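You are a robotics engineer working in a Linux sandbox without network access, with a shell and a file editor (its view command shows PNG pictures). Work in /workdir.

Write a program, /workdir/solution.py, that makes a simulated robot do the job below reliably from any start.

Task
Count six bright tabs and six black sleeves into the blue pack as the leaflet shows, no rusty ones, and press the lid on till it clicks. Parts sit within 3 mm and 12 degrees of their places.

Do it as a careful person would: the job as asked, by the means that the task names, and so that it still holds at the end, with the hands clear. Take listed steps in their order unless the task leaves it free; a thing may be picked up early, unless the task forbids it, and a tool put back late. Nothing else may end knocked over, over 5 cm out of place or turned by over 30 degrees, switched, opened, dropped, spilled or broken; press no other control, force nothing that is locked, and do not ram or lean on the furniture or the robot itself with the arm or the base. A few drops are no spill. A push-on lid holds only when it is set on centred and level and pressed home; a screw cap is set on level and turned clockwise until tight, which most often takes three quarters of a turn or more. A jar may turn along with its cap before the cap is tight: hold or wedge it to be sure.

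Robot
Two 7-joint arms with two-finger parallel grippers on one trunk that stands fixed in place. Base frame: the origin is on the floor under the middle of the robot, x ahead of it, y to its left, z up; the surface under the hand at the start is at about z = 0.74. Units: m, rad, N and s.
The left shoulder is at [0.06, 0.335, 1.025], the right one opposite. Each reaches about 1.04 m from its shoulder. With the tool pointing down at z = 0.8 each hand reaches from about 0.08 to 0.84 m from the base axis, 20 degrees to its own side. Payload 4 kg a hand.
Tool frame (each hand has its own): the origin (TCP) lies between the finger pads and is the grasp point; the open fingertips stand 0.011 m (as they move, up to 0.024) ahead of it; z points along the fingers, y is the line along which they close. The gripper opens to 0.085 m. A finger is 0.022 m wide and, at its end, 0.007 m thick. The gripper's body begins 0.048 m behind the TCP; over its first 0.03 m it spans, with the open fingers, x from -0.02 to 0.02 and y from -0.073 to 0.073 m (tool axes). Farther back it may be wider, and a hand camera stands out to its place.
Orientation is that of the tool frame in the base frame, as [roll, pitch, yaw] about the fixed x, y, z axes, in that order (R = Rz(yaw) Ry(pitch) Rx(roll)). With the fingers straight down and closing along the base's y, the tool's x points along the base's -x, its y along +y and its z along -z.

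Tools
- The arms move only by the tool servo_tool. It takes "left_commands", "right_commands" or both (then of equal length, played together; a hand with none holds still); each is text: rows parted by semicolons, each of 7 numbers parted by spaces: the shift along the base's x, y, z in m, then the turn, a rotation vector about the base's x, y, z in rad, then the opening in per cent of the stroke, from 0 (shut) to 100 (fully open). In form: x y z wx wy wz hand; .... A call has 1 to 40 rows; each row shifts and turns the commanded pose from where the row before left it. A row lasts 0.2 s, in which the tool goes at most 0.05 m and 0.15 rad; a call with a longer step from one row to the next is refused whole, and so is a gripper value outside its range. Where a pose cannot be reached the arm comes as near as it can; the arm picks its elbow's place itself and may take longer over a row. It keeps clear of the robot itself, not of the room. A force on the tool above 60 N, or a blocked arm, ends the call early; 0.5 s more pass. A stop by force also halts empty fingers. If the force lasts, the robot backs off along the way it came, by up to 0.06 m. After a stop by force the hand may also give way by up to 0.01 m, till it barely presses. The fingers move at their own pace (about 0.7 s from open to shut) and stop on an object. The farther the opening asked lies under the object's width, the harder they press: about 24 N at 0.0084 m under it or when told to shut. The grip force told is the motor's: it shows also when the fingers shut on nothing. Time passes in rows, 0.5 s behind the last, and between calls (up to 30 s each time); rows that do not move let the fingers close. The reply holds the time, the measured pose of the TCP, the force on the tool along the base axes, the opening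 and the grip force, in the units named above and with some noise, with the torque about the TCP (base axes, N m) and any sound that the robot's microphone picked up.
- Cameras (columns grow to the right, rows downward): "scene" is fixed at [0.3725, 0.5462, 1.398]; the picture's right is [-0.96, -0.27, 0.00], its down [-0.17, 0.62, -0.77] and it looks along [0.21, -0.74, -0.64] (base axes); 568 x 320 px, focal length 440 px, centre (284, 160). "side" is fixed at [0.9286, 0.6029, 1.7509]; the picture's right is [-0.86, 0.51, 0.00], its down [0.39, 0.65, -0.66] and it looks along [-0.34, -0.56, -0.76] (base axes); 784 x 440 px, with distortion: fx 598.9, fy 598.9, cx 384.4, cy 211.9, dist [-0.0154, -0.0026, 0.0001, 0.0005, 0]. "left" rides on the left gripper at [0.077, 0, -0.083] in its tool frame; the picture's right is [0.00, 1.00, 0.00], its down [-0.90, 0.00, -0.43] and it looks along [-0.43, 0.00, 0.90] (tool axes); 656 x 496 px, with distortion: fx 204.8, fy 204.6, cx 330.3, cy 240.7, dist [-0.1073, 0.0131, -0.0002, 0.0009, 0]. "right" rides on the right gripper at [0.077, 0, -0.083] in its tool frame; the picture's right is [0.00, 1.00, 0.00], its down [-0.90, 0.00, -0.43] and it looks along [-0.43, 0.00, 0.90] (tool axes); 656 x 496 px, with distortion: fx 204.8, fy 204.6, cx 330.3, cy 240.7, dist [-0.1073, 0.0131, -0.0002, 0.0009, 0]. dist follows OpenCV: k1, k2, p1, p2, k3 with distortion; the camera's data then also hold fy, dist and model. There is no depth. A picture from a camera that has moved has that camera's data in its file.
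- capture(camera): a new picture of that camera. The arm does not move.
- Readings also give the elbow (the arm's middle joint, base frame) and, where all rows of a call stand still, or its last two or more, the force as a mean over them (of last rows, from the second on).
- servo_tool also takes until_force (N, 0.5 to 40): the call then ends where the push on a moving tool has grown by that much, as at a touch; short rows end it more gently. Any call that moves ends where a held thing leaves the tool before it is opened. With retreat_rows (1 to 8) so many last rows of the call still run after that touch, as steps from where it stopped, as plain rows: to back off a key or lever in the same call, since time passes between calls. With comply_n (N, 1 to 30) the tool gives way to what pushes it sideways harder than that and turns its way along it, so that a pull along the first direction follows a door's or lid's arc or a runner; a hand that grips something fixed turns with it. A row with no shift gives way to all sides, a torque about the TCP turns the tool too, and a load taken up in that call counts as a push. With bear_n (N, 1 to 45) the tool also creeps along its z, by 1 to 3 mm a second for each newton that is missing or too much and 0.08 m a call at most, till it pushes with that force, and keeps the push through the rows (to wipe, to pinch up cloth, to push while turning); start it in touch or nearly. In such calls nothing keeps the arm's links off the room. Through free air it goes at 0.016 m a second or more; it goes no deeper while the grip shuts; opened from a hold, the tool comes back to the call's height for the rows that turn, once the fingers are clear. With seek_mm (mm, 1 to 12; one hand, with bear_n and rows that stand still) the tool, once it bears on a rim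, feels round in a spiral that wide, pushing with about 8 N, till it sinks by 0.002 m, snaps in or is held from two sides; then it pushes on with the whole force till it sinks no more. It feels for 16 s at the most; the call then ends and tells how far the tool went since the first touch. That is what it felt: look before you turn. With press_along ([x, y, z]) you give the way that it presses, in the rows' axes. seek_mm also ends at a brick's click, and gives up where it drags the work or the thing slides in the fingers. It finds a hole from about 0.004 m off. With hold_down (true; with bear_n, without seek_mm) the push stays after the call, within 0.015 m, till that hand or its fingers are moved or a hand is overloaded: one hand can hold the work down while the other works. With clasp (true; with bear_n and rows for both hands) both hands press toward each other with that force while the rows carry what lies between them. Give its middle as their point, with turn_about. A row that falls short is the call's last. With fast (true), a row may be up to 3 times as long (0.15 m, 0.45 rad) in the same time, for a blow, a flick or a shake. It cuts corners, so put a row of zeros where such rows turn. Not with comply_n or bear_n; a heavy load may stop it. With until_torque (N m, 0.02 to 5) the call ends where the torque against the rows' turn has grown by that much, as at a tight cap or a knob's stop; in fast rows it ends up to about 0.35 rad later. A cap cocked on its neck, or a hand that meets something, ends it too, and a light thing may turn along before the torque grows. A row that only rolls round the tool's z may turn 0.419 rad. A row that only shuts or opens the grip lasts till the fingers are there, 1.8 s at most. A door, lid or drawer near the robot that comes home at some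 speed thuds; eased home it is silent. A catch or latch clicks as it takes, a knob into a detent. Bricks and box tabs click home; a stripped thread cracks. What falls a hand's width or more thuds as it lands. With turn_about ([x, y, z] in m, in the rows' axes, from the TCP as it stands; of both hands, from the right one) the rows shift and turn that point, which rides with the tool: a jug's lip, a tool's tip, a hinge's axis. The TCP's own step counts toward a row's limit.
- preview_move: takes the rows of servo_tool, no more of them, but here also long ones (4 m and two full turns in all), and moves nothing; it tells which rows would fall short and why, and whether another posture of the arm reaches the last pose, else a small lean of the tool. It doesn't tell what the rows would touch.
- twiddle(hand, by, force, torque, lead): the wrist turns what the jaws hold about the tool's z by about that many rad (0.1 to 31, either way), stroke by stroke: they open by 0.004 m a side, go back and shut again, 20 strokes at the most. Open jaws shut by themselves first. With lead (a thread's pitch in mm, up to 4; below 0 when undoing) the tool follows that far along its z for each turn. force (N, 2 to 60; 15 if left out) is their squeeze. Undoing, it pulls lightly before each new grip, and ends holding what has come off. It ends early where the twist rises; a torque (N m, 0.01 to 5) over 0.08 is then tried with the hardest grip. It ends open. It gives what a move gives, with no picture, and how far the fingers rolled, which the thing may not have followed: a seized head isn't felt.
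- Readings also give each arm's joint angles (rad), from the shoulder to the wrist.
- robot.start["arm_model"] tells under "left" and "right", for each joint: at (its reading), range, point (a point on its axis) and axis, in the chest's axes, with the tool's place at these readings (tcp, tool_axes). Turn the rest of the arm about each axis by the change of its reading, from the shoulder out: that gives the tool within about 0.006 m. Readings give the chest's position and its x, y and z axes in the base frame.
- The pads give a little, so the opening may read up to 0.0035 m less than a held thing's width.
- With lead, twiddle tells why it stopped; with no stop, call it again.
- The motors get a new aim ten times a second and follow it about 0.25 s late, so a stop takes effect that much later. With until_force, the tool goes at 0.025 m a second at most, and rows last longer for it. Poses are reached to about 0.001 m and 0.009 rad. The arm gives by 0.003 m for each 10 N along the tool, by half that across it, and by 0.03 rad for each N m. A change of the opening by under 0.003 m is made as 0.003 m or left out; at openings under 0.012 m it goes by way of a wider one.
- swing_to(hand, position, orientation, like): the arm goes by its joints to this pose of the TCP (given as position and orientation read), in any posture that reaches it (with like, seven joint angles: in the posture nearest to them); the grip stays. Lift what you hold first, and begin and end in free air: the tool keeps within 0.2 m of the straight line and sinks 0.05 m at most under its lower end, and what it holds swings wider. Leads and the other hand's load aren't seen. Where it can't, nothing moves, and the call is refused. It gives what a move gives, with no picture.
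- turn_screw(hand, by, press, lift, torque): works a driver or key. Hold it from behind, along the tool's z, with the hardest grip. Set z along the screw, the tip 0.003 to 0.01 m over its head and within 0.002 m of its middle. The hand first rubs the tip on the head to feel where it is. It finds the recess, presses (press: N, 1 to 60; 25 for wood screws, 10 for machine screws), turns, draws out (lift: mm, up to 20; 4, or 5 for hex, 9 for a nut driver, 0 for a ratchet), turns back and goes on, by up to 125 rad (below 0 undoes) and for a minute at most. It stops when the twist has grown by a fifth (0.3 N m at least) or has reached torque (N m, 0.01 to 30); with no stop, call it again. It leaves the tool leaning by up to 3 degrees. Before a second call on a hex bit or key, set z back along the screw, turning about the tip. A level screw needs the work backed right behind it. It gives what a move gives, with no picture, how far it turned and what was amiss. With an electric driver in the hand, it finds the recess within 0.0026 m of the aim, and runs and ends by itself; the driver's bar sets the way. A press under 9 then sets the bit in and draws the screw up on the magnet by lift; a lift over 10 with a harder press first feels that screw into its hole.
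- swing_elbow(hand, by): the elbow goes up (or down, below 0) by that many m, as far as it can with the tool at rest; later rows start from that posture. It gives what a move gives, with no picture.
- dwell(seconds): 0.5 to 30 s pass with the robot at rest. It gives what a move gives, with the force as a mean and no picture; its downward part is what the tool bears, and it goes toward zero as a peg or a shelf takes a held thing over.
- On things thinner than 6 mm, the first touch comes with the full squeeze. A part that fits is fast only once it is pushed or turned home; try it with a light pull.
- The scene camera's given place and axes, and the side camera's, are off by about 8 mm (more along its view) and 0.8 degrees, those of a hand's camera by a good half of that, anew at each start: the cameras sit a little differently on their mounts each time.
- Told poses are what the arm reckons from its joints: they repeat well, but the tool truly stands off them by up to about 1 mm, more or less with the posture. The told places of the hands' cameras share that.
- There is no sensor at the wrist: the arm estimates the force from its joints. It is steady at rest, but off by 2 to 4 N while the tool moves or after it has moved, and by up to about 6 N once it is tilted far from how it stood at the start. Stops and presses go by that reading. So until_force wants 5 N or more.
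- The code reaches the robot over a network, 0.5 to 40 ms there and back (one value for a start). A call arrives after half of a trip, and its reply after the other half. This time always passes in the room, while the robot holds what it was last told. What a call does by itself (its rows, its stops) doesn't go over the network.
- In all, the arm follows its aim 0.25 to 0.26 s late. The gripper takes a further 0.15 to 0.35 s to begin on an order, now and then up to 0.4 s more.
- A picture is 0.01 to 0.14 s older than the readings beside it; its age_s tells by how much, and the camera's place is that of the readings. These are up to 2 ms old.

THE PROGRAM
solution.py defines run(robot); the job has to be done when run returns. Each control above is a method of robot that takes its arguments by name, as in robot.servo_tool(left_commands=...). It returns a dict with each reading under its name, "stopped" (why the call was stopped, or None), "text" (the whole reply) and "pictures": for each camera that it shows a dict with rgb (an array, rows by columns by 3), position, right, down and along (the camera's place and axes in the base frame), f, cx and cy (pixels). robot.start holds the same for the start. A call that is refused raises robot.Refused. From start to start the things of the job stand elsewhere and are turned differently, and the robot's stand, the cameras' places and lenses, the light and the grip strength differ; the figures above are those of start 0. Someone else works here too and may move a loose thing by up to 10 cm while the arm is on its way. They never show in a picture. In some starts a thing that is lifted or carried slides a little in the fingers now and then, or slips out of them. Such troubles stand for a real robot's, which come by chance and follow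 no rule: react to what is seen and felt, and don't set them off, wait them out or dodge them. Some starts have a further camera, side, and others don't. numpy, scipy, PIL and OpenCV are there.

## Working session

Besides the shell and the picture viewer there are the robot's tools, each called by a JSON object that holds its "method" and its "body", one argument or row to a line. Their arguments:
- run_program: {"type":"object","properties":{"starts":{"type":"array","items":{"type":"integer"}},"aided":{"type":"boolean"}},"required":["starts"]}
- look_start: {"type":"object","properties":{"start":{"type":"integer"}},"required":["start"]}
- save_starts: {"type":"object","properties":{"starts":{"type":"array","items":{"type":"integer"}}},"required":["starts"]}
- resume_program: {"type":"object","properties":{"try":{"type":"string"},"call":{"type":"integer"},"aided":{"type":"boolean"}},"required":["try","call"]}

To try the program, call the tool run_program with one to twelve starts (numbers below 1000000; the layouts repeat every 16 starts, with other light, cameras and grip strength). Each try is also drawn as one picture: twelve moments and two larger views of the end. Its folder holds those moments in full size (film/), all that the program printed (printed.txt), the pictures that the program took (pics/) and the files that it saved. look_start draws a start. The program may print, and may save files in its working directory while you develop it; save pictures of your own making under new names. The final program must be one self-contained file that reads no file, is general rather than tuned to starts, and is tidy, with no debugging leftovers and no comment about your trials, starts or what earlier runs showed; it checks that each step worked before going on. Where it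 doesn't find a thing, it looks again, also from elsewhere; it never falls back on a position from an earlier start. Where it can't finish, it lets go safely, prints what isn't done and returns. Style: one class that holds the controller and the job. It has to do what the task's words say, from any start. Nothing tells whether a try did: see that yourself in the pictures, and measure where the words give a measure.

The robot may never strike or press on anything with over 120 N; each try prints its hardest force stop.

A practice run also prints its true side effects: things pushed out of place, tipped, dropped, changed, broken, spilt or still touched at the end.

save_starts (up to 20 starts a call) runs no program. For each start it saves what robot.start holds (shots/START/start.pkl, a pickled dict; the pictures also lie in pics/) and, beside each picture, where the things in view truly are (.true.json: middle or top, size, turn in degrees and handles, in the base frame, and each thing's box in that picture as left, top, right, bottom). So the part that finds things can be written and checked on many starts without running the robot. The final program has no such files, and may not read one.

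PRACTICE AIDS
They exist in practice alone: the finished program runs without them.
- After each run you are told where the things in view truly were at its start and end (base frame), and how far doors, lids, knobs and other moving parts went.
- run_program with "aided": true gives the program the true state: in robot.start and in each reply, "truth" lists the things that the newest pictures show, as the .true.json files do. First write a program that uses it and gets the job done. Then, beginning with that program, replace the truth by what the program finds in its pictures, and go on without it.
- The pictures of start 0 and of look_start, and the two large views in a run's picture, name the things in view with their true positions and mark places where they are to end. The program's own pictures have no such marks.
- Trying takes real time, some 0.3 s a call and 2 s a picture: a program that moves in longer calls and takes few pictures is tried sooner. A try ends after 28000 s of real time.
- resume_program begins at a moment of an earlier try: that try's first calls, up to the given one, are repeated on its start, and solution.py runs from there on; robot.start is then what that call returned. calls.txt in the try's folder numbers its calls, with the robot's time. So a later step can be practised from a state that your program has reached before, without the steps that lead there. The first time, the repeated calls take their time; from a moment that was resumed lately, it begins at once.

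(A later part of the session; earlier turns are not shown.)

```bash
cd /workdir && cat src/3_job.py
```

```text
SURVEY = [(0.0, -0.03, 0.9, 0.15), (0.0, 0.1, 0.9, 0.15), (0.2, 0.1, 0.9, 0.3), (0.2, -0.03, 0.9, 0.3),
          (0.21, -0.045, 0.82, 0.15), (0.135, -0.045, 0.82, 0.15), (0.035, -0.045, 0.82, 0.15)]
CLOSE_LOOKS = [(0.09, -0.03, 0.82, 3.6)]
WIDER_SURVEY = [(0.3, 0.1, 0.88, 1.0), (0.3, -0.05, 0.9, 4.6), (0.25, -0.2, 0.92, 2.4), (0.05, -0.15, 0.92, 3.0),
                (0.08, 0.08, 0.88, 1.8)]


class Packer:
    """The controller of both arms, and the job. A step that doesn't work out raises RuntimeError."""

    def __init__(self, robot):
        self.robot, self.state = robot, robot.start
        self.gap = dict.fromkeys(SIDE, OPEN)
        self.working = None
        self.sounds = ""
        self.correction, self.camera = {}, {}
        self.board = self.pack = self.lid = None
        self.tabs, self.sleeves = [], []
        self.slots, self.pockets = [False] * len(COLUMNS), [False] * len(COLUMNS)
        self.closed = False

    # Moving and sensing

    def tool(self, hand):
        return frame(self.state[hand + "_position"],
                     Rotation.from_euler("xyz", self.state[hand + "_orientation"]).as_rotvec())

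    def play(self, hand, rows, **limits):
        """Plays rows of shifts and turns; tells whether they all ran."""
        for first in range(0, len(rows), 40):
            text = ";".join(" ".join(f"{value:.6f}" for value in (*row, 100 * self.gap[hand] / OPEN))
                            for row in rows[first:first + 40])
            self.state = self.robot.servo_tool(**{hand + "_commands": text}, **limits)
            self.sounds += str(self.state.get("heard", ""))
            if self.state["stopped"]:
                return False
        return True

    def move(self, hand, *targets, step=0.035):
        """Goes through some poses, and makes sure of arriving at the last."""
        for _ in range(3):
            poses = [self.tool(hand)]
            for target in targets:
                poses += path(hand, poses[-1], target, step)
            rows = [np.r_[(b - a)[:3, 3], turn_of(b @ inverse(a))] for a, b in zip(poses, poses[1:])]
            if not self.play(hand, rows + [np.zeros(6)]):
                raise RuntimeError(f"the {hand} arm was stopped on its way")
            miss = inverse(targets[-1]) @ self.tool(hand)
            if np.linalg.norm(miss[:3, 3]) < 0.003 and np.linalg.norm(turn_of(miss)) < 0.025:
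                return
            targets = targets[-1:]
        raise RuntimeError(f"the {hand} arm fell short")

    def travel(self, hand, target):
        """Goes up, across above everything on the table, and down to a pose; the other arm makes room first."""
        if self.working not in (None, hand):
            self.park(self.working)
        self.working = hand
        above = [raised(pose, 0.83 - pose[2, 3]) for pose in (self.tool(hand), target) if pose[2, 3] < 0.83]
        self.move(hand, *above, target)

    def park(self, hand):
        """Brings an arm to rest in front of its shoulder, open and with its elbow up."""
        rest = flat(0.40, SIDE[hand] * 0.27, 1.0, SIDE[hand] * np.pi / 2) @ DOWN
        if self.working == hand:
            self.travel(hand, rest)
            self.working = None
        if np.abs(np.subtract(self.state[hand + "_joint angles"], ELBOW_UP)).max() > 0.5:
            self.state = self.robot.swing_to(hand=hand, position=rest[:3, 3].tolist(), like=ELBOW_UP,
                                             orientation=Rotation.from_matrix(rest[:3, :3]).as_euler("xyz").tolist())

    def line_up(self, hand, target):
        """Moves to a pose, then trims the fingertips' place by the arm's smallest steps."""
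        self.move(hand, target, step=0.01)
        for _ in range(3):
            miss = np.round(apply(target, (0, 0, 0.035)) - apply(self.tool(hand), (0, 0, 0.035)), 3)[:2]
            if not miss.any():
                break
            self.play(hand, [np.r_[miss, np.zeros(4)], np.zeros(6)])

    def lower(self, hand, target, beyond=0.0, step=0.0015):
        """Goes straight down to a pose's height, or beyond, till it touches; gives the height that is left."""
        depth = self.tool(hand)[2, 3] - target[2, 3] + beyond
        count = max(int(np.ceil(depth / step)), 1)
        self.play(hand, [(0, 0, -depth / count, 0, 0, 0)] * count + [np.zeros(6)], until_force=6)
        return self.tool(hand)[2, 3] - target[2, 3]

    def lift(self, hand, height):
        self.move(hand, raised(self.tool(hand), height), step=0.006)

    def grip(self, hand, gap):
        self.gap[hand] = gap
        self.play(hand, np.zeros((3, 6)))

    def holds(self, hand, thing):
        width = self.state[hand + "_finger_gap"]
        return max(2 * thing.half[1] - 0.0045, 0.0003) < width < 2 * thing.half[1] + 0.004

    def look(self, hand):
        view = make_view(self.robot.capture(camera=hand)["pictures"][hand])
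        view.mount = inverse(self.tool(hand)) @ view.told
        view.gap = self.state[hand + "_finger_gap"]
        return self.corrected(hand, view) if hand in self.correction else view

    def corrected(self, hand, view):
        view.pose = view.told @ self.correction[hand]
        hide_fingers(view, view.mount @ self.correction[hand], view.gap)
        return view

    def tour(self, hand, stops):
        """Views from stops over the hand's half of the board, each as distance from the middle, v, z and twist."""
        side, views = SIDE[hand], []
        self.gap[hand] = OPEN
        for u, v, z, twist in stops:
            self.travel(hand, within_reach(hand, self.board @ flat(-side * u, v, z, np.pi / 2 + side * twist) @ DOWN))
            views.append(self.look(hand))
        return views

    # Finding things

    def find_board(self):
        """Finds the board roughly in the first pictures, else from above with each hand."""
        spots = [spot_board(make_view(picture)) for picture in self.state["pictures"].values()]
        for hand in ("right", "left"):
            self.park(hand)
        for hand, x in product(SIDE, (0.45, 0.6)):
            if max(score for score, _ in spots) < 0.6:
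                self.travel(hand, flat(x, SIDE[hand] * 0.15, 1.0, SIDE[hand] * 0.3) @ DOWN)
                spots.append(spot_board(self.look(hand)))
        score, self.board = max(spots, key=lambda spot: spot[0])
        if score < 0.4:
            raise RuntimeError("the work board wasn't found")

    def calibrate_camera(self, hand):
        """Finds how a hand's camera sits and where exactly the board is; gives the views taken for that."""
        views = self.tour(hand, SURVEY[:1])
        if not self.correction:
            self.board = spot_board(views[0])[1]
        for stops in (SURVEY[1:] + CLOSE_LOOKS, WIDER_SURVEY):
            views += self.tour(hand, stops)
            mount = frame(np.mean([view.mount[:3, 3] for view in views], axis=0),
                          np.mean([turn_of(view.mount) for view in views], axis=0))
            result = calibrate(views, mount, views[0].gap, self.board)
            if result:
                self.correction[hand], self.board = result
                self.camera[hand] = (mount @ self.correction[hand])[:3, 3]
                self.pack = self.board @ flat(0, PACK_V)
                return [self.corrected(hand, view) for view in views]
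        raise RuntimeError(f"the {hand} camera doesn't make out the work board")

    def take_stock(self, views=None):
        """Looks over the whole work place, and more widely if something is missing."""
        hands = sorted(SIDE, key=lambda hand: hand != self.working)
        views = registered(views or [view for hand in hands for view in self.tour(hand, SURVEY)], self.board)
        self.lid = None
        for wider in (*reversed(hands), None):
            for guess in guess_lid(views, self.board):
                if not self.lid:
                    views += registered(self.look_for_lid(guess), self.board)
            self.tabs = find_tabs(views, self.board)
            self.sleeves = find_sleeves(views, self.board)
            if wider is None or self.lid and len(self.sleeves) >= self.pockets.count(False):
                return
            views += registered(self.tour(wider, WIDER_SURVEY), self.board)

    def look_for_lid(self, guess):
        """Looks closely at a place where the lid may be; gives the views taken."""
        hand = "left" if guess[1, 3] > 0 else "right"
        u, v, _ = apply(inverse(self.board), guess[:3, 3])
        views = self.tour(hand, [(-SIDE[hand] * min(u, 0.33), min(v, 0.1), z, twist) for z, twist in ((0.86, 0.4), (0.84, 1.6))])
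        self.lid = find_lid(views, guess, self.board)
        return views

    # Planning

    def seat(self, column, v, half):
        return self.pack @ flat(COLUMNS[column], v, PACK_SEAT_Z + half[2])

    def next_seats(self, row, v, half):
        """For each hand, the empty place of a row that is nearest to its side, both ways round."""
        empty = np.flatnonzero(np.logical_not(row))
        return {"left": turned([self.seat(empty[0], v, half)], 2), "right": turned([self.seat(empty[-1], v, half)], 2)}

    def column_of(self, pose):
        return np.argmin(np.abs(np.subtract(COLUMNS, (inverse(self.pack) @ pose)[0, 3])))

    def loose_things(self, but):
        packed = [SimpleNamespace(pose=self.seat(column, v, half), half=half)
                  for row, v, half in ((self.slots, SLOT_V, TAB_HALF), (self.pockets, POCKET_V, SLEEVE_HALF))
                  for column in np.flatnonzero(row)]
        return [thing for thing in (*packed, *self.tabs, *self.sleeves, self.lid) if thing and thing is not but]

    def judge(self, thing, gap):
        """A function that rates a hand's pose at work on a thing: infinite if out of reach or in collision."""
        boxes, fixed, loose = hand_boxes(gap), fixtures(self.board), self.loose_things(but=thing)

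        def effort(hand, pose):
            awkward = strain(hand, pose)
            if awkward == np.inf or clearance(pose, boxes, fixed) < 0.0005:
                return np.inf
            room = clearance(pose, boxes, loose)
            lean = np.linalg.norm(pose[:2, 2]) + 2 * abs(pose[2, 1])
            return awkward + 3 * lean + 5 * np.exp(-room / 0.003) if room > 0.0015 else np.inf

        return effort

    def plan(self, thing, holds, goals, gap):
        """The easiest hand and hold for taking a thing to one of some goals; None if there is no way."""
        effort, best = self.judge(thing, gap), None
        picks = [(effort(hand, thing.pose @ hold) + 0.2 * (hand != self.working)
                  + np.linalg.norm(apply(hold, (0, 0, 0.024))) / thing.half.max(), hand, hold)
                 for hand in SIDE for hold in holds]
        for first, hand, hold in sorted(picks, key=lambda pick: pick[0]):
            if first >= (best.first + 0.5 if best else np.inf):
                break
            for goal in goals[hand]:
                cost = first + effort(hand, goal @ hold)
                if cost < (best.cost if best else np.inf):
                    best = SimpleNamespace(cost=cost, first=first, hand=hand, hold=hold, goal=goal, gap=gap)
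        return best

    def free_spots(self, thing, height):
        """Poses on the bare table in front of the board where a thing has room to be set down."""
        spots = [self.board @ flat(u, v, TABLE_Z + height)
                 for u in np.arange(-4, 5) * 0.05 for v in np.array([-0.145, -0.19]) - thing.half[1]]
        box, others = (np.zeros((1, 3)), thing.half[None]), self.loose_things(but=thing)
        return [spot for spot in spots if clearance(spot, box, others) > 0.03
                and all(strain(hand, spot @ aimed((0, 0, 0), -np.pi / 2)) < np.inf for hand in SIDE)]

    # Handling

    def hover(self, way, pose, height=0.025):
        """Brings the hand above a thing's pose, in the planned hold, and looks."""
        self.travel(way.hand, raised(pose @ way.hold, height))
        return self.look(way.hand)

    def pick(self, way, thing):
        """Closes the hand that hovers over a thing on it."""
        hand, target = way.hand, thing.pose @ way.hold
        self.line_up(hand, raised(target, 0.02))
        if self.lower(hand, target, step=0.003) > 0.002:
            raise RuntimeError("the fingers met something on their way down")
        self.grip(hand, max(2 * thing.half[1] - 0.008, 0))
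        if not self.holds(hand, thing):
            raise RuntimeError("the fingers found nothing to hold")

    def release(self, way):
        self.grip(way.hand, max(way.gap, 0.014))
        self.lift(way.hand, 0.03)

    def set_down(self, way, thing):
        """Carries the held thing to a free spot."""
        target = way.goal @ way.hold
        self.lift(way.hand, 0.02)
        self.travel(way.hand, raised(target, 0.015))
        if not self.holds(way.hand, thing):
            raise RuntimeError("a part slipped from the fingers")
        self.lower(way.hand, target, beyond=0.0005)
        self.release(way)
        thing.pose = way.goal

    def insert(self, way, thing, depth):
        """Carries the held thing to the pack and lowers it into its place, feeling for that if it catches."""
        hand, place = way.hand, inverse(self.pack) @ way.goal
        self.lift(hand, 0.02)
        seen = sight(self.hover(way, way.goal, depth + 0.02), self.pack, PACK_EDGES)
        pack = self.pack if seen is None else seen
        for du, dv in ((0, 0), (0.0015, 0), (-0.0015, 0), (0, 0.0015), (0, -0.0015), (0.003, 0), (-0.003, 0)):
            if not self.holds(hand, thing):
                raise RuntimeError("a part slipped from the fingers")
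            target = pack @ flat(du, dv) @ place @ way.hold
            self.line_up(hand, raised(target, depth + 0.005))
            if self.lower(hand, target, beyond=0.003) < 0.004:
                self.release(way)
                return
            self.lift(hand, 0.004)
        raise RuntimeError("a part doesn't go into its place")

    # The job

    def pack_tab(self):
        goals = self.next_seats(self.slots, SLOT_V, TAB_HALF)
        ways = [(self.plan(tab, TAB_GRASPS, goals, 0.008), tab) for tab in self.tabs if not tab.rusty]
        way, tab = min([pair for pair in ways if pair[0]], key=lambda pair: pair[0].cost, default=(None, None))
        if not way:
            raise RuntimeError("no bright tab is within reach")
        self.gap[way.hand] = way.gap
        board = sight(self.hover(way, tab.pose), self.board, RACK_EDGES)
        if board is None:
            raise RuntimeError("the rack isn't where it was")
        tab.pose = board @ inverse(self.board) @ tab.pose
        self.pick(way, tab)
        self.tabs = [other for other in self.tabs if other is not tab]
        self.insert(way, tab, DECK_Z - PACK_SEAT_Z)
        self.inspect(way.hand, self.column_of(way.goal))
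        self.slots[self.column_of(way.goal)] = True

    def inspect(self, hand, column):
        side = SIDE[hand]
        self.gap[hand] = 0.05
        self.travel(hand, within_reach(hand, self.pack @ flat(COLUMNS[column] + side * 0.025, -0.025, 0.82, np.pi / 2 + side * 0.4) @ DOWN))
        return self.look(hand)

    def look_down_on(self, sleeve):
        """Measures which way a standing sleeve's oval lies, with a camera right above it."""
        effort, options = self.judge(None, OPEN), []
        for hand, yaw, lean in product(SIDE, np.arange(16) * np.pi / 8, (-0.2, -0.33)):
            pose = aimed((0, 0, 0.797), yaw, lean, gap=OPEN)
            pose[:2, 3] += (sleeve.pose[:3, 3] - apply(pose, self.camera[hand]))[:2]
            options.append((effort(hand, pose) + (hand != self.working), hand, pose))
        cost, hand, pose = min(options, key=lambda option: option[0])
        if cost < np.inf:
            self.gap[hand] = OPEN
            self.travel(hand, pose)
            self.refit(sleeve, self.look(hand), turn=True)

    def refit(self, sleeve, view, turn=False):
        """Corrects a sleeve's pose from a close view."""
        foot = sleeve.pose[:3, 3] - UP * SLEEVE_HALF[2 if sleeve.standing else 1]
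        if sleeve.standing:
            seen = fit_standing([view], foot)
        else:
            seen = fit_lying([view], foot, yaw_of(sleeve.pose @ inverse(LYING)))
        if seen.share < 0.6 or distance(seen.pose, sleeve.pose) > 0.005:
            raise RuntimeError("a sleeve isn't where it was")
        sleeve.pose[:2, 3] = seen.pose[:2, 3]
        if turn or not sleeve.standing:
            sleeve.pose[:3, :3] = seen.pose[:3, :3]

    def pick_sleeve(self, way, sleeve):
        self.gap[way.hand] = 0.03
        self.refit(sleeve, self.hover(way, sleeve.pose, 0.04))
        self.grip(way.hand, way.gap)
        self.pick(way, sleeve)

    def pack_sleeve(self):
        if not self.sleeves:
            raise RuntimeError("no more sleeves were found")
        goals = self.next_seats(self.pockets, POCKET_V, SLEEVE_HALF)
        ways = [(self.plan(sleeve, SLEEVE_GRASPS, goals, 0.015), sleeve) for sleeve in self.sleeves if sleeve.standing]
        way, sleeve = min([pair for pair in ways if pair[0]], key=lambda pair: pair[0].cost + 2 * (pair[0].hand != self.working), default=(None, None))
        if not way:
            self.prepare_sleeve()
            return
        if self.working not in (None, way.hand):
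            self.park(self.working)
        self.working = way.hand
        self.look_down_on(sleeve)
        way = self.plan(sleeve, SLEEVE_GRASPS, goals, 0.015)
        if way:
            self.pick_sleeve(way, sleeve)
            self.sleeves = [other for other in self.sleeves if other is not sleeve]
            self.insert(way, sleeve, DECK_Z - PACK_SEAT_Z)
            self.inspect(way.hand, self.column_of(way.goal))
            self.pockets[self.column_of(way.goal)] = True

    def prepare_sleeve(self):
        """Fetches a sleeve that can't go straight into the pack to a free spot, or stands it up there."""
        for sleeve in sorted(self.sleeves, key=lambda found: not found.standing):
            upright = dict.fromkeys(SIDE, turned(self.free_spots(sleeve, SLEEVE_HALF[2]), 12))
            way = self.plan(sleeve, FETCH_GRASPS if sleeve.standing else RAISING_GRASPS, upright, 0.018)
            if not way and not sleeve.standing:
                effort = self.judge(sleeve, 0.018)
                spots = [spot @ LYING for spot in turned(self.free_spots(sleeve, SLEEVE_HALF[1]), 12)]
                ease = [min(effort(hand, spot @ hold) for hand in SIDE for hold in RAISING_GRASPS) for spot in spots]
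                way = self.plan(sleeve, LYING_GRASPS, dict.fromkeys(SIDE, [spots[i] for i in np.argsort(ease)[:12]]), 0.018)
            if way:
                self.pick_sleeve(way, sleeve)
                self.set_down(way, sleeve)
                sleeve.standing = way.goal[2, 2] > 0.5
                return
        raise RuntimeError("no sleeve is within reach")

    def pick_lid(self, way):
        self.gap[way.hand] = way.gap
        views = [self.hover(way, self.lid.pose, height) for height in (0.07, 0.035)]
        seen = find_lid(views, self.lid.pose, self.board)
        if not seen or distance(seen.pose, self.lid.pose) > 0.008:
            raise RuntimeError("the lid isn't where it was")
        self.lid = seen
        self.pick(way, self.lid)

    def put_lid_on(self):
        if not self.lid:
            raise RuntimeError("the lid wasn't found")
        way = self.plan(self.lid, LID_GRASPS, dict.fromkeys(SIDE, turned([self.pack @ flat(0, 0, LID_SEAT_Z + LID_HALF[2])], 2)), 0.072)
        if way:
            self.pick_lid(way)
            self.sounds = ""
            self.insert(way, self.lid, DECK_Z - LID_SEAT_Z)
            self.press_lid(way.hand)
            return
        way = self.plan(self.lid, LID_FETCH_GRASPS, dict.fromkeys(SIDE, turned(self.free_spots(self.lid, LID_HALF[2]), 2)), 0.072)
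        if not way:
            raise RuntimeError("the lid is out of reach")
        self.pick_lid(way)
        self.set_down(way, self.lid)

    def press_lid(self, hand):
        self.grip(hand, 0)
        top = within_reach(hand, self.pack @ aimed((0, 0, LID_SEAT_Z + 2 * LID_HALF[2]), np.pi / 2 * (1 + SIDE[hand])))
        self.move(hand, raised(top, 0.008))
        self.lower(hand, top, beyond=0.004)
        for force in (15, 30, 45):
            self.play(hand, np.zeros((8, 6)), bear_n=force, press_along=[0, 0, -1])
            if "snap" in self.sounds or "click" in self.sounds:
                self.closed = True
                break
        self.lift(hand, 0.03)

    def work(self):
        self.find_board()
        self.take_stock([view for hand in SIDE for view in self.calibrate_camera(hand)])
        setbacks = 0
        for _ in range(40):
            try:
                if not all(self.slots):
                    self.pack_tab()
                elif not all(self.pockets):
                    self.pack_sleeve()
                elif not self.closed:
                    self.put_lid_on()
                else:
                    break
            except RuntimeError as trouble:
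                print(trouble)
                setbacks += 1
                if self.working:
                    self.grip(self.working, min(self.state[self.working + "_finger_gap"] + 0.01, OPEN))
                    self.lift(self.working, 0.04)
                self.take_stock()
                if setbacks > 4:
                    break
        self.park(self.working)


def run(robot):
    Packer(robot).work()
```

```bash
cd /workdir && cat dev/main.py dev/rv.py dev/build.sh dev/embed.py dev/t23.py dev/t21.py; cat dev/exp6.py; cat dev/exp4.py
```

```text
def _fmt(c, t):
    if t is None: return 'None'
    P = inverse(c.board) @ t.pose
    if not getattr(t, 'standing', True): P = P @ inverse(LYING)
    return f"({P[0,3]*1000:.1f},{P[1,3]*1000:.1f},{P[2,3]*1000:.1f},y{np.degrees(yaw_of(P)):.0f}{'' if getattr(t,'standing',True) else ' L'} s{getattr(t,'share',0):.2f})"
def _truth(c, key):
    return ' '.join('(%.1f,%.1f,%.0f,y%.0f,t%d)' % (*(apply(inverse(c.board), t['centre']) * 1000), t['yaw'] - np.degrees(yaw_of(c.board)), t['tilt']) for t in (c.robot.truth or []) if key in t['name'])
def _trace(name):
    f = getattr(Packer, name)
    def g(c, *a, **k):
        LOG('>', name, *[f'{x.hand} cost{x.cost:.1f} lean{np.degrees(np.arccos(-.99999*(x.goal@x.hold)[2,2])):.0f}' if hasattr(x, 'hold') else _fmt(c, x) if hasattr(x, 'half') else x for x in a if not isinstance(x, (list, np.ndarray)) and not hasattr(x, 'grey')])
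        try: out = f(c, *a, **k)
        except RuntimeError as e:
            LOG('!!', name, e); raise
        if name == 'take_stock':
            LOG('= stock', ''.join('R' if t.rusty else 'b' for t in c.tabs), *[_fmt(c, s) for s in c.sleeves], 'lid', _fmt(c, c.lid)); LOG('= truth', _truth(c, 'sleeve'), 'lid', _truth(c, 'lid'), 'tabs', _truth(c, 'bright'))
        if name == 'refit': LOG('= refit', _fmt(c, a[0]))
        if name == 'pick_lid': LOG('= lid', _fmt(c, c.lid), _truth(c, 'lid'))
        if name in ('pack_tab', 'pack_sleeve', 'put_lid_on', 'take_stock'):
            _pk.dump({k: v for k, v in vars(c).items() if k not in ('robot', 'state')}, open(f'state_{c.robot.n}.pkl', 'wb'))
        return out
    setattr(Packer, name, g)
for _n in list(vars(Packer)):
    if callable(getattr(Packer, _n)) and _n not in '__init__ tool play move travel grip holds look corrected seat next_seats column_of loose_things judge plan free_spots lift hover line_up lower'.split(): _trace(_n)
def run(robot):
    c = Packer(Rec(robot)); t0 = _time.process_time()
    c.work()
    print('slots', sum(c.slots), 'pockets', sum(c.pockets), 'closed', c.closed, 'cpu', round(_time.process_time() - t0))
# offline access to recorded runs: views(d) -> list of views with .n .hand .tool .truth .rgb
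import sys,glob,pickle,time
for _f in sorted(glob.glob('src/[1-9]*.py')): exec(open(_f).read())
exec(open('dev/rec.py').read())
np.set_printoptions(precision=2,suppress=True,linewidth=220)
def state(d,last=False):
    fs=sorted(glob.glob(d+'/state_*.pkl'),key=lambda f:int(f.split('_')[-1][:-4]))
    return SimpleNamespace(**pickle.load(open(fs[-1 if last else 0],'rb'))) if fs else None
def views(d,keep=None):
    st=state(d); out={}; s=None
    for n,(name,kw,o) in enumerate(records(d)):
        if 'time_s' in o: s=o
        if name=='capture' and kw['camera'] in SIDE and (keep is None or n in keep):
            o=decode(o); h=kw['camera']; v=make_view(o['pictures'][h])
            v.tool=frame(s[h+'_position'],Rotation.from_euler('xyz',s[h+'_orientation']).as_rotvec())
            v.mount=inverse(v.tool)@v.told; v.gap=s[h+'_finger_gap']; v.hand=h; v.truth=o.get('truth'); v.n=n; v.rgb=o['pictures'][h]['rgb']
            if st and h in st.correction:
                v.pose=v.told@st.correction[h]; hide_fingers(v,v.mount@st.correction[h],v.gap)
            out[n]=v
    return out
def calls_in(d,tag,first=True):
    "capture call numbers that follow '> tag' lines"
    out=[];on=None
    for l in open(d+'/log.txt'):
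        if l.startswith('> '+tag): on=l.strip()
        elif on and ' capture ' in l:
            out.append((int(l.split()[0][1:]),on)); on=None
    return out
def montage(ims,cols,out='dev/a.png'):
    ims=list(ims)
    while len(ims)%cols: ims.append(ims[0]*0)
    cv2.imwrite(out,np.vstack([np.hstack(ims[i:i+cols]) for i in range(0,len(ims),cols)])[:,:,::-1])
def crop(v,p,r=30,sc=4,txt='',pts=None):
    c=project(v,np.array(p,float)); im=cv2.getRectSubPix(v.rgb,(2*r+1,2*r+1),tuple(map(float,c)))
    im=cv2.resize(im,None,fx=sc,fy=sc,interpolation=cv2.INTER_CUBIC)
    if pts is not None:
        for q in (project(v,pts)-c+r+.5)*sc: cv2.circle(im,(int(q[0]),int(q[1])),1,(255,0,0),-1)
    cv2.putText(im,str(txt),(3,12),0,0.4,(255,255,0),1); return im
#!/bin/sh
# usage: build.sh [dev files...]   (no args: final)
cd /workdir
if [ $# -eq 0 ]; then cat src/[1-9]*.py > solution.py; else cat src/[1-9]*.py dev/wrap.py "$@" > solution.py; fi
python3 -m py_compile solution.py && rm -rf __pycache__
# usage: embed.py run_dir [state n] -> dev/st.py with resumed(robot)
import sys,glob,pickle,base64,zlib
fs=sorted(glob.glob(sys.argv[1]+'/state_*.pkl'),key=lambda f:int(f.split('_')[-1][:-4]))
f=sys.argv[1]+'/state_%s.pkl'%sys.argv[2] if sys.argv[2:] else fs[-1]
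open('dev/st.py','w').write('''

def resumed(robot):
    import base64, zlib
    c = Packer(Rec(robot)); vars(c).update(_pk.loads(zlib.decompress(base64.b64decode(%r)))); return c
'''%base64.b64encode(zlib.compress(open(f,'rb').read())))
print(f)
exec(open('dev/rv.py').read())
ims=[]
for f,v,t,B,tag in pickle.load(open('dev/fallen.cache','rb')):
    t0=time.time(); g=fit_flat_tab(v,f.pose[:3,3]); e=(g.pose[:3,3]-t['centre'])*1000
    ims.append(crop(v,t['centre'],34,2.5 if 0 else 3,f's{g.share:.2f} nz{abs(f.pose[2,1]):.1f} e{e[0]:.1f},{e[1]:.1f}',apply(g.pose,np.r_[CORNERS*TAB_HALF,[(0,0,z) for z in (.013,.014,.015,.016)]])))
print(time.time()-t0); montage(ims,7)
exec(open('dev/t20.py').read().split("if __name__")[0])
ims=[]
for d in sorted(glob.glob('runs/012_start*')):
    st,P=pairs(d); s0=state(d); sl=state(d,True); B=st.board
    known=list(s0.tabs)+[SimpleNamespace(pose=sl.pack@flat(COLUMNS[i],SLOT_V,PACK_SEAT_Z+.013),half=TAB_HALF) for i in np.flatnonzero(sl.slots)]
    cs=calls_in(d,'fallen'); V=views(d,[n for n,_ in cs]); T=[(n,eval(tag[tag.index('{'):]),tag.split()[2]) for n,tag in cs]
    for k in range(4):
        t0=time.time(); f=find_fallen_tab([n for o,n in P],[o for o,n in P],B,known)
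        if not f: break
        known.append(f); n,t,tag=min(T,key=lambda t:np.linalg.norm(t[1]['centre']-f.pose[:3,3])); L=inverse(B)@f.pose; e=(L[:3,3]-apply(inverse(B),t['centre']))*1000
        print(d[-2:],f's{f.share:.2f}',tag if np.abs(e).max()<12 else (L[:3,3]*1000).round(),e.round(1),f'nz {abs(L[2,1]):.2f} h {(t["foot_top_z"][1]-t["foot_top_z"][0])*1000:.0f}/{2000*np.abs(L[2,:3])@TAB_HALF:.0f}',round(time.time()-t0))
        if np.abs(e).max()<12: ims.append((f,V[n],t,B,tag))
for f,v,t,B,tag in ims: v.blueness=v.redness=None
pickle.dump(ims,open('dev/fallen.cache','wb'))


def run(robot):
    c = resumed(robot); h = 'right'; B = c.board
    def where(p, tag):
        c.grip(h, .04)
        c.travel(h, within_reach(h, aimed((p[0] + .02, p[1], .80), -.3))); c.look(h)
        t = min([t for t in c.robot.truth if 'bright' in t['name']], key=lambda t: np.linalg.norm(np.subtract(t['centre'], p)))
        print(tag, apply(inverse(c.board), t['centre']) * 1000, round(t['yaw'] - np.degrees(yaw_of(c.board))), t['tilt'])
        return np.array(t['centre']), np.radians(t['yaw'])
    p, yaw = np.array([0.677, -0.103, 0.749]), yaw_of(B)
    def drag(p, yaw, q, turn, **kw):
        a = aimed((p[0], p[1], BOARD_Z + .001), yaw, gap=0); b = aimed((q[0], q[1], BOARD_Z + .001), yaw + turn, gap=0)
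        c.gap[h] = 0; c.travel(h, raised(a, .015)); left = c.lower(h, a, beyond=.002); f = c.state[h + '_force']
        poses = [a] + path(h, a, b, .005)
        c.play(h, [np.zeros(6)] * 3 + [np.r_[(n - m)[:3, 3], turn_of(n @ inverse(m))] for m, n in zip(poses, poses[1:])] + [np.zeros(6)], **kw)
        print(' left', round(left, 4), f, c.state[h + '_force'], c.state['stopped'], (c.tool(h) - b)[:3, 3] * 1000); c.lift(h, .02)
    for i in range(2):
        q = apply(c.board, (.098, -.106, .749)); drag(p, yaw + np.pi / 2, q, wrap(yaw_of(B) - yaw), bear_n=8); p, yaw = where(q, 'drag')
    # tab frame: x width, z toward the window end (= -v), y = face normal
    T = flat(*p[:2], BOARD_Z + .0005, yaw) @ frame(turn=(np.pi / 2, 0, 0))
    edge = apply(B, (apply(inverse(B), p)[0], -.11 - .0015 - .0045 / np.tan(1.0), BOARD_Z - .0045))
    a = aimed(edge, yaw - np.pi / 2, -1.0) @ frame((-PAD_HALF, 0, 0))
    if a[0, 2] < 0: a = aimed(edge, yaw - np.pi / 2, 1.0) @ frame((PAD_HALF, 0, 0))
    hold = inverse(T) @ a; print(a[:3, :3].round(2).tolist(), 'pad corners z', apply(a, [(s * PAD_HALF, 0, .0246) for s in (1, -1)])[:, 2] * 1000, strain(h, a), clearance(a, hand_boxes(.018), fixtures(B)))
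    lo = apply(a, [(s * PAD_HALF, 0, .0246) for s in (1, -1)]); a[:3, 3] += edge - lo[np.argmin(lo[:, 2])]; hold = inverse(T) @ a
    print('clear', clearance(a, hand_boxes(.018), fixtures(B)))
    c.gap[h] = .018; c.travel(h, raised(a, .025)); c.look(h); c.line_up(h, raised(a, .02)); print(c.lower(h, a, step=.003))
    c.grip(h, .006); print(c.state[h + '_finger_gap'], c.state[h + '_grasp_force']); c.lift(h, .02)
    goals = turned([B @ flat(.167, -.035, RACK_SEAT_Z + .013)], 2); g = min(goals, key=lambda g: strain(h, g @ hold)); b = g @ hold
    print('place', strain(h, b), clearance(b, hand_boxes(.018), fixtures(B)))
    c.travel(h, raised(b, .03)); v = c.look(h); s = sight(v, B, RACK_EDGES); print(None if s is None else (s - B)[:3, 3] * 1000)
    print([(apply(inverse(c.tool(h) @ inverse(hold)), t['centre']) * 1000, t['yaw'], t['tilt']) for t in c.robot.truth if t['centre'][2] > .78 and 'tab' in t['name']])
    if s is not None: b = s @ inverse(B) @ b
    c.line_up(h, raised(b, .014)); print('left', c.lower(h, b), c.state[h + '_force'])
    c.grip(h, .018); c.lift(h, .03); where(g[:3, 3], 'end')


def run(robot):
    c = Packer(Rec(robot)); rng = np.random.default_rng(int(abs(robot.start['left_position'][0]) * 1e4))
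    c.find_board(); c.take_stock([view for hand in SIDE for view in c.calibrate_camera(hand)])
    ins = Packer.insert
    def drop(c, way, thing, depth):
        h = way.hand; c.lift(h, 0.02)
        a = c.tool(h); a = raised(a, .83 - a[2, 3]); b = way.goal @ way.hold; b = raised(b, .83 - b[2, 3])
        poses = [c.tool(h)] + path(h, c.tool(h), a, .035); n0 = len(poses) - 1; poses += path(h, a, b, .035)
        rows = [np.r_[(q - p)[:3, 3], turn_of(q @ inverse(p))] for p, q in zip(poses, poses[1:])][:38]
        k = rng.integers(n0 if thing.half[1] < .002 else (n0 + len(rows)) // 2, len(rows))
        rows = (rows + [np.zeros(6)] * 2)[:k + 3]; c.gap[h] = .016
        c.state = c.robot.servo_tool(**{h + '_commands': ';'.join(' '.join('%.5f' % x for x in (*r, 0 if i < k else 19)) for i, r in enumerate(rows))})
        LOG('= dropped', k, len(poses)); raise RuntimeError('dropped')
    for i in rng.permutation([0, 0, 1, 1, 1, 1]):
        Packer.insert = drop if i else ins
        try: c.pack_tab()
        except RuntimeError as e: pass
    LOG('> after')
    seen = {}
    for h in sorted(SIDE, key=lambda hand: hand != c.working):
        for stop in SURVEY:
            c.tour(h, [stop]); seen.update({tuple(t['centre']): t for t in c.robot.truth if 'bright' in t['name']})
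    for t in seen.values():
        u, v, z = apply(inverse(c.board), t['centre'])
        if t['tilt'] > 12:
            LOG('> fallen', '(%.0f,%.0f,%.0f,y%d,t%d)' % (u * 1e3, v * 1e3, z * 1e3, t['yaw'] - np.degrees(yaw_of(c.board)), t['tilt']), t)
            h = 'left' if u < 0 else 'right'
            for tw in (.3, 1.57, 2.8):
                pose = c.board @ aimed((0, 0, 0.8), np.pi / 2 + SIDE[h] * tw, 0, gap=OPEN)
                pose[:2, 3] += (t['centre'] - apply(pose, (0.035, 0, 0)))[:2]
                try: c.travel(h, within_reach(h, pose)); c.look(h)
                except RuntimeError as e: LOG(e)
    _pk.dump({k: v for k, v in vars(c).items() if k not in ('robot', 'state')}, open(f'state_{c.robot.n}.pkl', 'wb'))
```

View /workdir/dev/a.png

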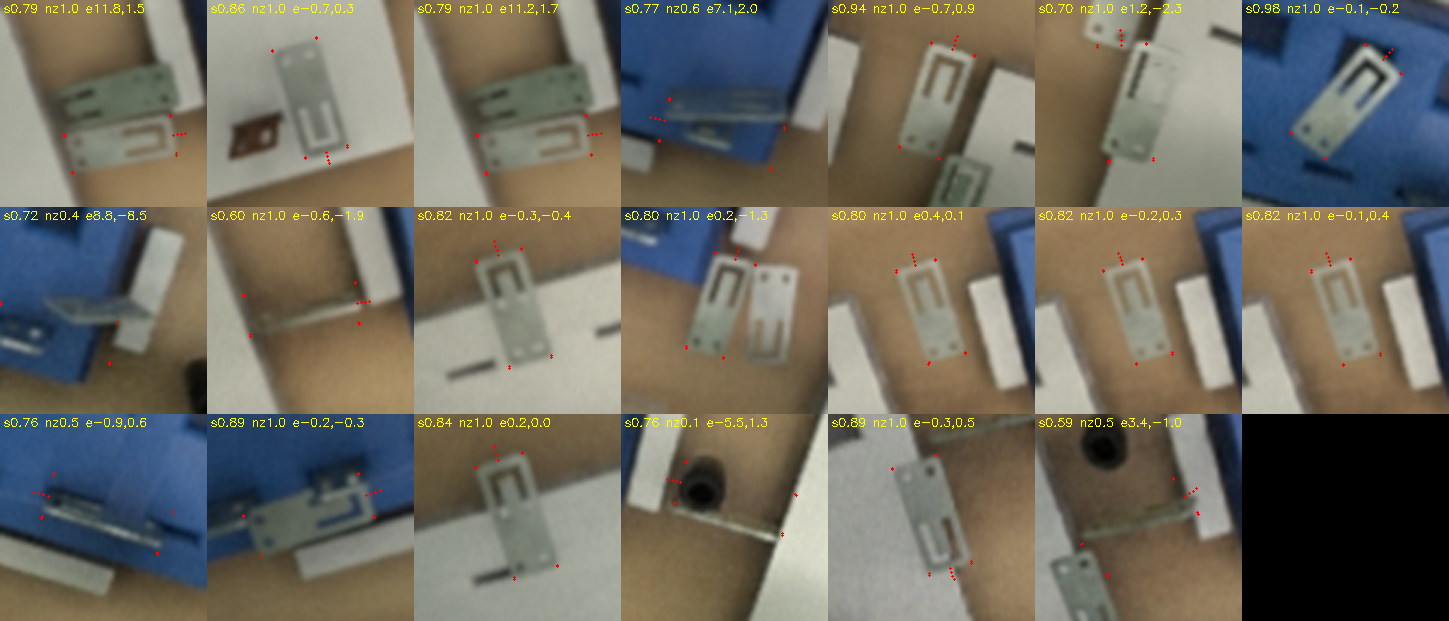

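```bash
cd /workdir; ls runs/011_start5 | head -30; cat dev/wrap.py; cat dev/rec.py; grep -v '^#' runs/011_start5/log.txt | cut -c1-220 | head -30
```

```text
calls.txt
film
film.png
log.txt
pics
printed.txt
rec.pkl
solution.py
state_106.pkl
state_122.pkl
state_138.pkl
state_155.pkl
state_172.pkl
state_190.pkl
state_208.pkl
state_225.pkl
state_237.pkl
state_258.pkl
state_270.pkl
state_291.pkl
state_35.pkl
state_53.pkl
state_72.pkl
state_90.pkl


import pickle as _pk, time as _time
np.set_printoptions(precision=2, suppress=True, linewidth=220)
def LOG(*a):
    print(*a, file=open('log.txt', 'a'))
class Rec:
    def __init__(s, r):
        s.r, s.start, s.Refused, s.n, s.truth = r, r.start, r.Refused, 0, r.start.get('truth')
        s.f = open('rec.pkl', 'wb'); s.save('start', {}, r.start)
    def save(s, name, kw, o):
        o = dict(o)
        if o.get('pictures'):
            o['pictures'] = {c: {**p, 'rgb': cv2.imencode('.png', p['rgb'], [cv2.IMWRITE_PNG_COMPRESSION, 1])[1]} for c, p in o['pictures'].items()}
        _pk.dump((name, kw, o), s.f); s.f.flush()
    def __getattr__(s, name):
        def call(**kw):
            s.n += 1
            try: o = getattr(s.r, name)(**kw)
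            except s.Refused as e:
                LOG(f'  #{s.n} {name} REFUSED', e); s.save(name, kw, {'refused': str(e)}); raise
            s.save(name, kw, o)
            if o.get('truth'): s.truth = o['truth']
            h = kw.get('hand') or kw.get('camera') or ('left' if 'left_commands' in kw else 'right')
            if 'time_s' in o:
                extra = {k: v for k, v in o.items() if not k.startswith(('left', 'right', 'chest', 'stopped')) and k not in ('stopped', 'text', 'time_s', 'pictures', 'truth')}
                LOG(f'  #{s.n} {name[:5]} {h[0]} t={o["time_s"]}', o[h + '_position'], 'F', o.get(h + '_mean force', o[h + '_force']), 'gap', o[h + '_finger_gap'], o[h + '_grasp_force'],
                    {k: v for k, v in kw.items() if 'comm' not in k and name == 'servo_tool'} or '', (o['stopped'] or '').replace('the force on the tool changed by as much as was asked','FORCE').split('; the commanded')[0], extra or '')
            else: LOG(f'  #{s.n} {name} {h}', o['text'][:200] if name != 'capture' else '')
            return o
        return call
import pickle,cv2
def records(d):
    f=open(d+'/rec.pkl','rb'); out=[]
    while True:
        try: out.append(pickle.load(f))
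        except EOFError: return out
def decode(o):
    o=dict(o)
    if o.get('pictures'): o['pictures']={c:{**p,'rgb':cv2.imdecode(p['rgb'],1)} for c,p in o['pictures'].items()}
    return o
> work
> find_board
> park right
  #1 swing r t=6.7 [0.4, -0.2701, 1.0001] F [0.6, 0.3, -0.6] gap 0.0851 0.1   
> park left
  #2 swing l t=10.5 [0.4005, 0.2703, 1.0] F [-0.7, 1.4, 0.1] gap 0.0851 0.1   
> calibrate_camera left
> tour left
  #3 servo l t=13.7 [0.6675, -0.0072, 0.9002] F [-0.6, 2.5, -1.0] gap 0.0851 0.1   
  #4 capture left 
> tour left
  #5 servo l t=16.4 [0.81, 0.007, 0.8998] F [-1.0, 0.8, -0.1] gap 0.0851 0.1   
  #6 capture left 
  #7 servo l t=18.6 [0.7988, 0.2067, 0.9011] F [-0.6, 1.1, 0.3] gap 0.0851 0.0   
  #8 capture left 
  #9 servo l t=20.2 [0.6701, 0.2001, 0.9] F [-0.9, 1.8, -0.5] gap 0.0851 0.1   
  #10 capture left 
  #11 servo l t=21.6 [0.6512, 0.174, 0.8188] F [-1.2, 1.6, 0.9] gap 0.0851 0.0   
  #12 capture left 
  #13 servo l t=23.9 [0.6579, 0.0236, 0.8197] F [-0.2, 1.1, -1.0] gap 0.0851 0.0   
  #14 capture left 
  #15 servo l t=30.1 [0.6757, 0.0909, 0.8204] F [-0.6, 1.2, -0.4] gap 0.0851 0.1   
  #16 capture left 
> calibrate_camera right
> tour right
> park left
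  #17 servo l t=34.7 [0.3996, 0.2698, 1.0005] F [-0.4, 2.8, -0.4] gap 0.0851 0.1   
  #18 servo r t=37.9 [0.6808, -0.007, 0.8999] F [0.0, -0.9, 0.4] gap 0.0851 0.1   
  #19 capture right 
> tour right
```

View /workdir/start0/pics/000_side.png

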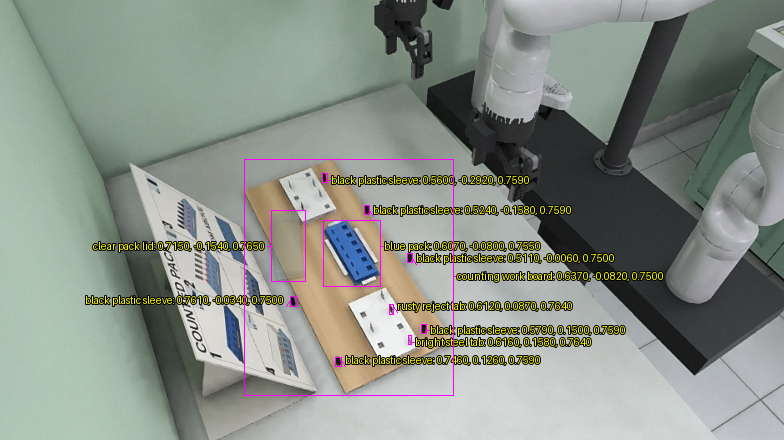

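```bash
cd /workdir && for d in runs/011_start* runs/012_start*; do echo $d; grep -m1 '^= stock' $d/log.txt | cut -c1-400; done; grep -h -B1 -A3 'left the tool' runs/011_start{0,3}/log.txt | cut -c1-250
```

```text
runs/011_start0
= stock RbbbbRb (-68.5,-130.4,750.5,y77 s1.00) (-227.9,-71.0,759.2,y5 s0.99) (-213.7,96.9,759.2,y39 s0.99) (82.0,-107.8,759.2,y64 s0.98) (214.0,-64.9,759.2,y171 s0.94) (-55.0,121.0,750.5,y27 s0.91) lid (67.6,81.2,765.4,y-18 s0.85)
runs/011_start11
= stock bRbbbbRb (108.1,-60.9,759.2,y155 s1.00) (120.0,-124.9,750.5,y139 s1.00) (-223.1,-97.9,759.2,y142 s1.00) (-313.9,-71.9,750.5,y141 s1.00) (-148.7,-120.9,744.0,y-106 L s0.99) (182.2,125.9,750.5,y12 s0.99) lid (333.3,-37.3,755.8,y111 s0.49)
runs/011_start12
= stock RbbbbRb (-201.2,-84.0,759.2,y110 s1.00) (296.9,-30.9,750.5,y127 s0.99) (187.2,-124.8,750.5,y80 s0.97) (-176.1,-87.0,759.2,y169 s0.96) (-70.5,121.6,744.0,y88 L s0.88) (283.9,46.7,744.0,y9 L s0.74) lid (-194.4,68.4,765.2,y-3 s0.89)
runs/011_start15
= stock bRbbbbRb (45.1,-133.8,750.5,y69 s1.00) (-282.6,37.9,750.5,y77 s0.99) (-94.0,-74.9,759.2,y84 s0.99) (-10.9,60.9,759.2,y175 s0.99) (-103.9,123.9,750.5,y58 s0.98) (281.3,-32.2,744.0,y26 L s0.85) lid (118.0,90.9,764.6,y-22 s0.84)
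runs/011_start2
= stock bRbbbbRb (-143.1,-87.8,759.2,y140 s0.97) (-104.0,-12.0,759.2,y19 s0.96) (-5.0,-103.8,759.2,y145 s0.95) (65.0,143.8,750.5,y101 s0.95) (214.0,-80.8,759.2,y3 s0.95) (-174.1,-106.7,759.2,y171 s0.90) lid (-41.2,67.9,765.2,y162 s0.92)
runs/011_start3
= stock bRbbbbRb (-127.0,68.0,759.2,y65 s1.00) (216.2,-92.9,759.2,y65 s1.00) (255.2,58.0,759.2,y123 s1.00) (-184.1,-81.9,759.2,y117 s1.00) (-173.9,42.0,759.2,y165 s1.00) (-140.0,92.0,759.2,y80 s0.98) lid (96.0,108.3,764.6,y172 s0.83)
runs/011_start4
= stock RbbbbRb (-52.0,-77.0,759.2,y69 s1.00) (104.1,-64.9,759.2,y7 s1.00) (19.9,-84.8,759.2,y128 s1.00) (-310.7,51.9,750.5,y92 s1.00) (-100.9,3.0,759.2,y84 s0.91) (-175.0,121.1,744.0,y89 L s0.80) lid (98.0,86.0,765.1,y-12 s0.91)
runs/011_start5
= stock bRbbbbRb (28.1,-127.8,750.5,y92 s1.00) (232.1,52.0,759.2,y155 s1.00) (171.1,-83.7,759.2,y29 s1.00) (-203.1,-130.9,750.5,y152 s1.00) (-92.0,-108.9,759.2,y43 s1.00) (-130.9,122.7,750.5,y32 s0.99) lid (-0.5,62.0,765.2,y0 s0.93)
runs/011_start7
= stock bRbbbbRb (235.2,-98.9,759.2,y97 s1.00) (-209.1,-80.1,759.2,y51 s0.98) (100.1,40.0,759.2,y52 s0.98) (-74.7,-122.4,744.0,y-91 L s0.95) (-294.9,-38.0,750.5,y90 s0.94) (149.2,117.8,750.5,y12 s0.94) lid (-20.5,86.0,765.1,y-19 s0.90)
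runs/011_start8
= stock RbbbbRb (-255.6,-133.7,750.5,y146 s1.00) (-268.6,42.9,759.2,y113 s0.98) (242.0,-122.7,750.5,y136 s0.94) (278.8,-34.8,750.5,y120 s0.91) (-11.9,132.9,750.5,y61 s0.90) (162.1,-56.7,759.2,y5 s0.81) lid (-0.0,61.8,764.4,y-0 s0.95)
runs/012_start1
= stock bRbbbbRb (5.9,-128.9,750.5,y17 s1.00) (105.0,-102.7,759.2,y100 s0.99) (193.1,92.9,759.2,y161 s0.98) (-171.0,67.9,759.2,y47 s0.98) (-163.1,-107.8,759.2,y67 s0.98) (70.9,114.9,750.5,y150 s0.84) lid (-27.4,78.3,764.8,y2 s0.92)
runs/012_start10
= stock bRbbbbRb (-93.0,-131.4,750.5,y89 s1.00) (-212.9,47.0,759.2,y48 s1.00) (320.8,2.9,750.5,y137 s1.00) (102.1,-38.9,759.2,y148 s1.00) (-131.7,66.9,759.2,y44 s0.99) (237.1,-96.8,759.2,y51 s0.96) lid (97.8,92.8,765.0,y0 s0.86)
runs/012_start2
= stock bRbbbbRb (-174.1,-106.8,759.2,y164 s1.00) (-143.1,-87.8,759.2,y143 s0.97) (-5.0,-103.8,759.2,y143 s0.96) (213.9,-80.7,759.2,y180 s0.95) (-104.0,-12.1,759.2,y17 s0.94) (65.0,143.9,750.5,y96 s0.91) lid (-41.2,67.9,764.9,y162 s0.91)
runs/012_start5
= stock bRbbbbRb (232.0,52.0,759.2,y154 s1.00) (171.1,-83.8,759.2,y31 s1.00) (-92.0,-108.8,759.2,y42 s1.00) (28.0,-127.9,750.5,y92 s0.99) (-203.1,-130.8,750.5,y169 s0.98) (-130.8,122.7,750.5,y33 s0.97) lid (-0.1,62.1,765.0,y0 s0.97)
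runs/012_start6
= stock bRbbbbRb (-66.0,-98.9,759.2,y98 s1.00) (-228.6,77.6,759.2,y74 s1.00) (-160.1,-74.8,759.2,y49 s0.99) (-136.0,-90.8,759.2,y40 s0.97) (47.1,141.8,750.5,y169 s0.96) (-95.0,-25.9,759.2,y7 s0.92) lid (-68.3,99.1,764.7,y6 s0.85)
runs/012_start9
= stock bRbbbbRb (-42.0,-92.9,759.2,y14 s1.00) (124.1,58.0,759.2,y133 s0.99) (55.5,-168.6,750.5,y87 s0.99) (100.1,-44.9,759.2,y131 s0.99) (-3.3,-121.2,744.0,y-101 L s0.94) (-186.0,43.0,759.2,y81 s0.91) lid (-31.5,60.6,765.2,y11 s0.90)
> insert left cost0.8 lean0 (-130.9,-34.5,763.9,y-0 s0.00) 0.009800000000000031
  #82 servo l t=131.5 [0.5904, 0.1386, 0.8107] F [0.4, 0.3, -2.2] gap 0.0 19.6  stopped in row 5 (left hand): the held thing left the tool 
!! insert the left arm was stopped on its way
!! pack_tab the left arm was stopped on its way
  #83 servo l t=133.0 [0.5903, 0.1387, 0.8107] F [0.4, 0.5, -2.19] gap 0.0099 0.1   
--
> insert right cost0.9 lean0 (167.5,-34.6,764.2,y0 s0.00) 0.009800000000000031
  #121 servo r t=179.7 [0.598, -0.1614, 0.8106] F [-0.8, 0.4, 0.4] gap 0.0 21.4  stopped in row 5 (right hand): the held thing left the tool 
!! insert the right arm was stopped on its way
!! pack_tab the right arm was stopped on its way
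  #122 servo r t=181.2 [0.598, -0.1614, 0.8106] F [-0.63, 0.34, 0.45] gap 0.0099 0.1   
```

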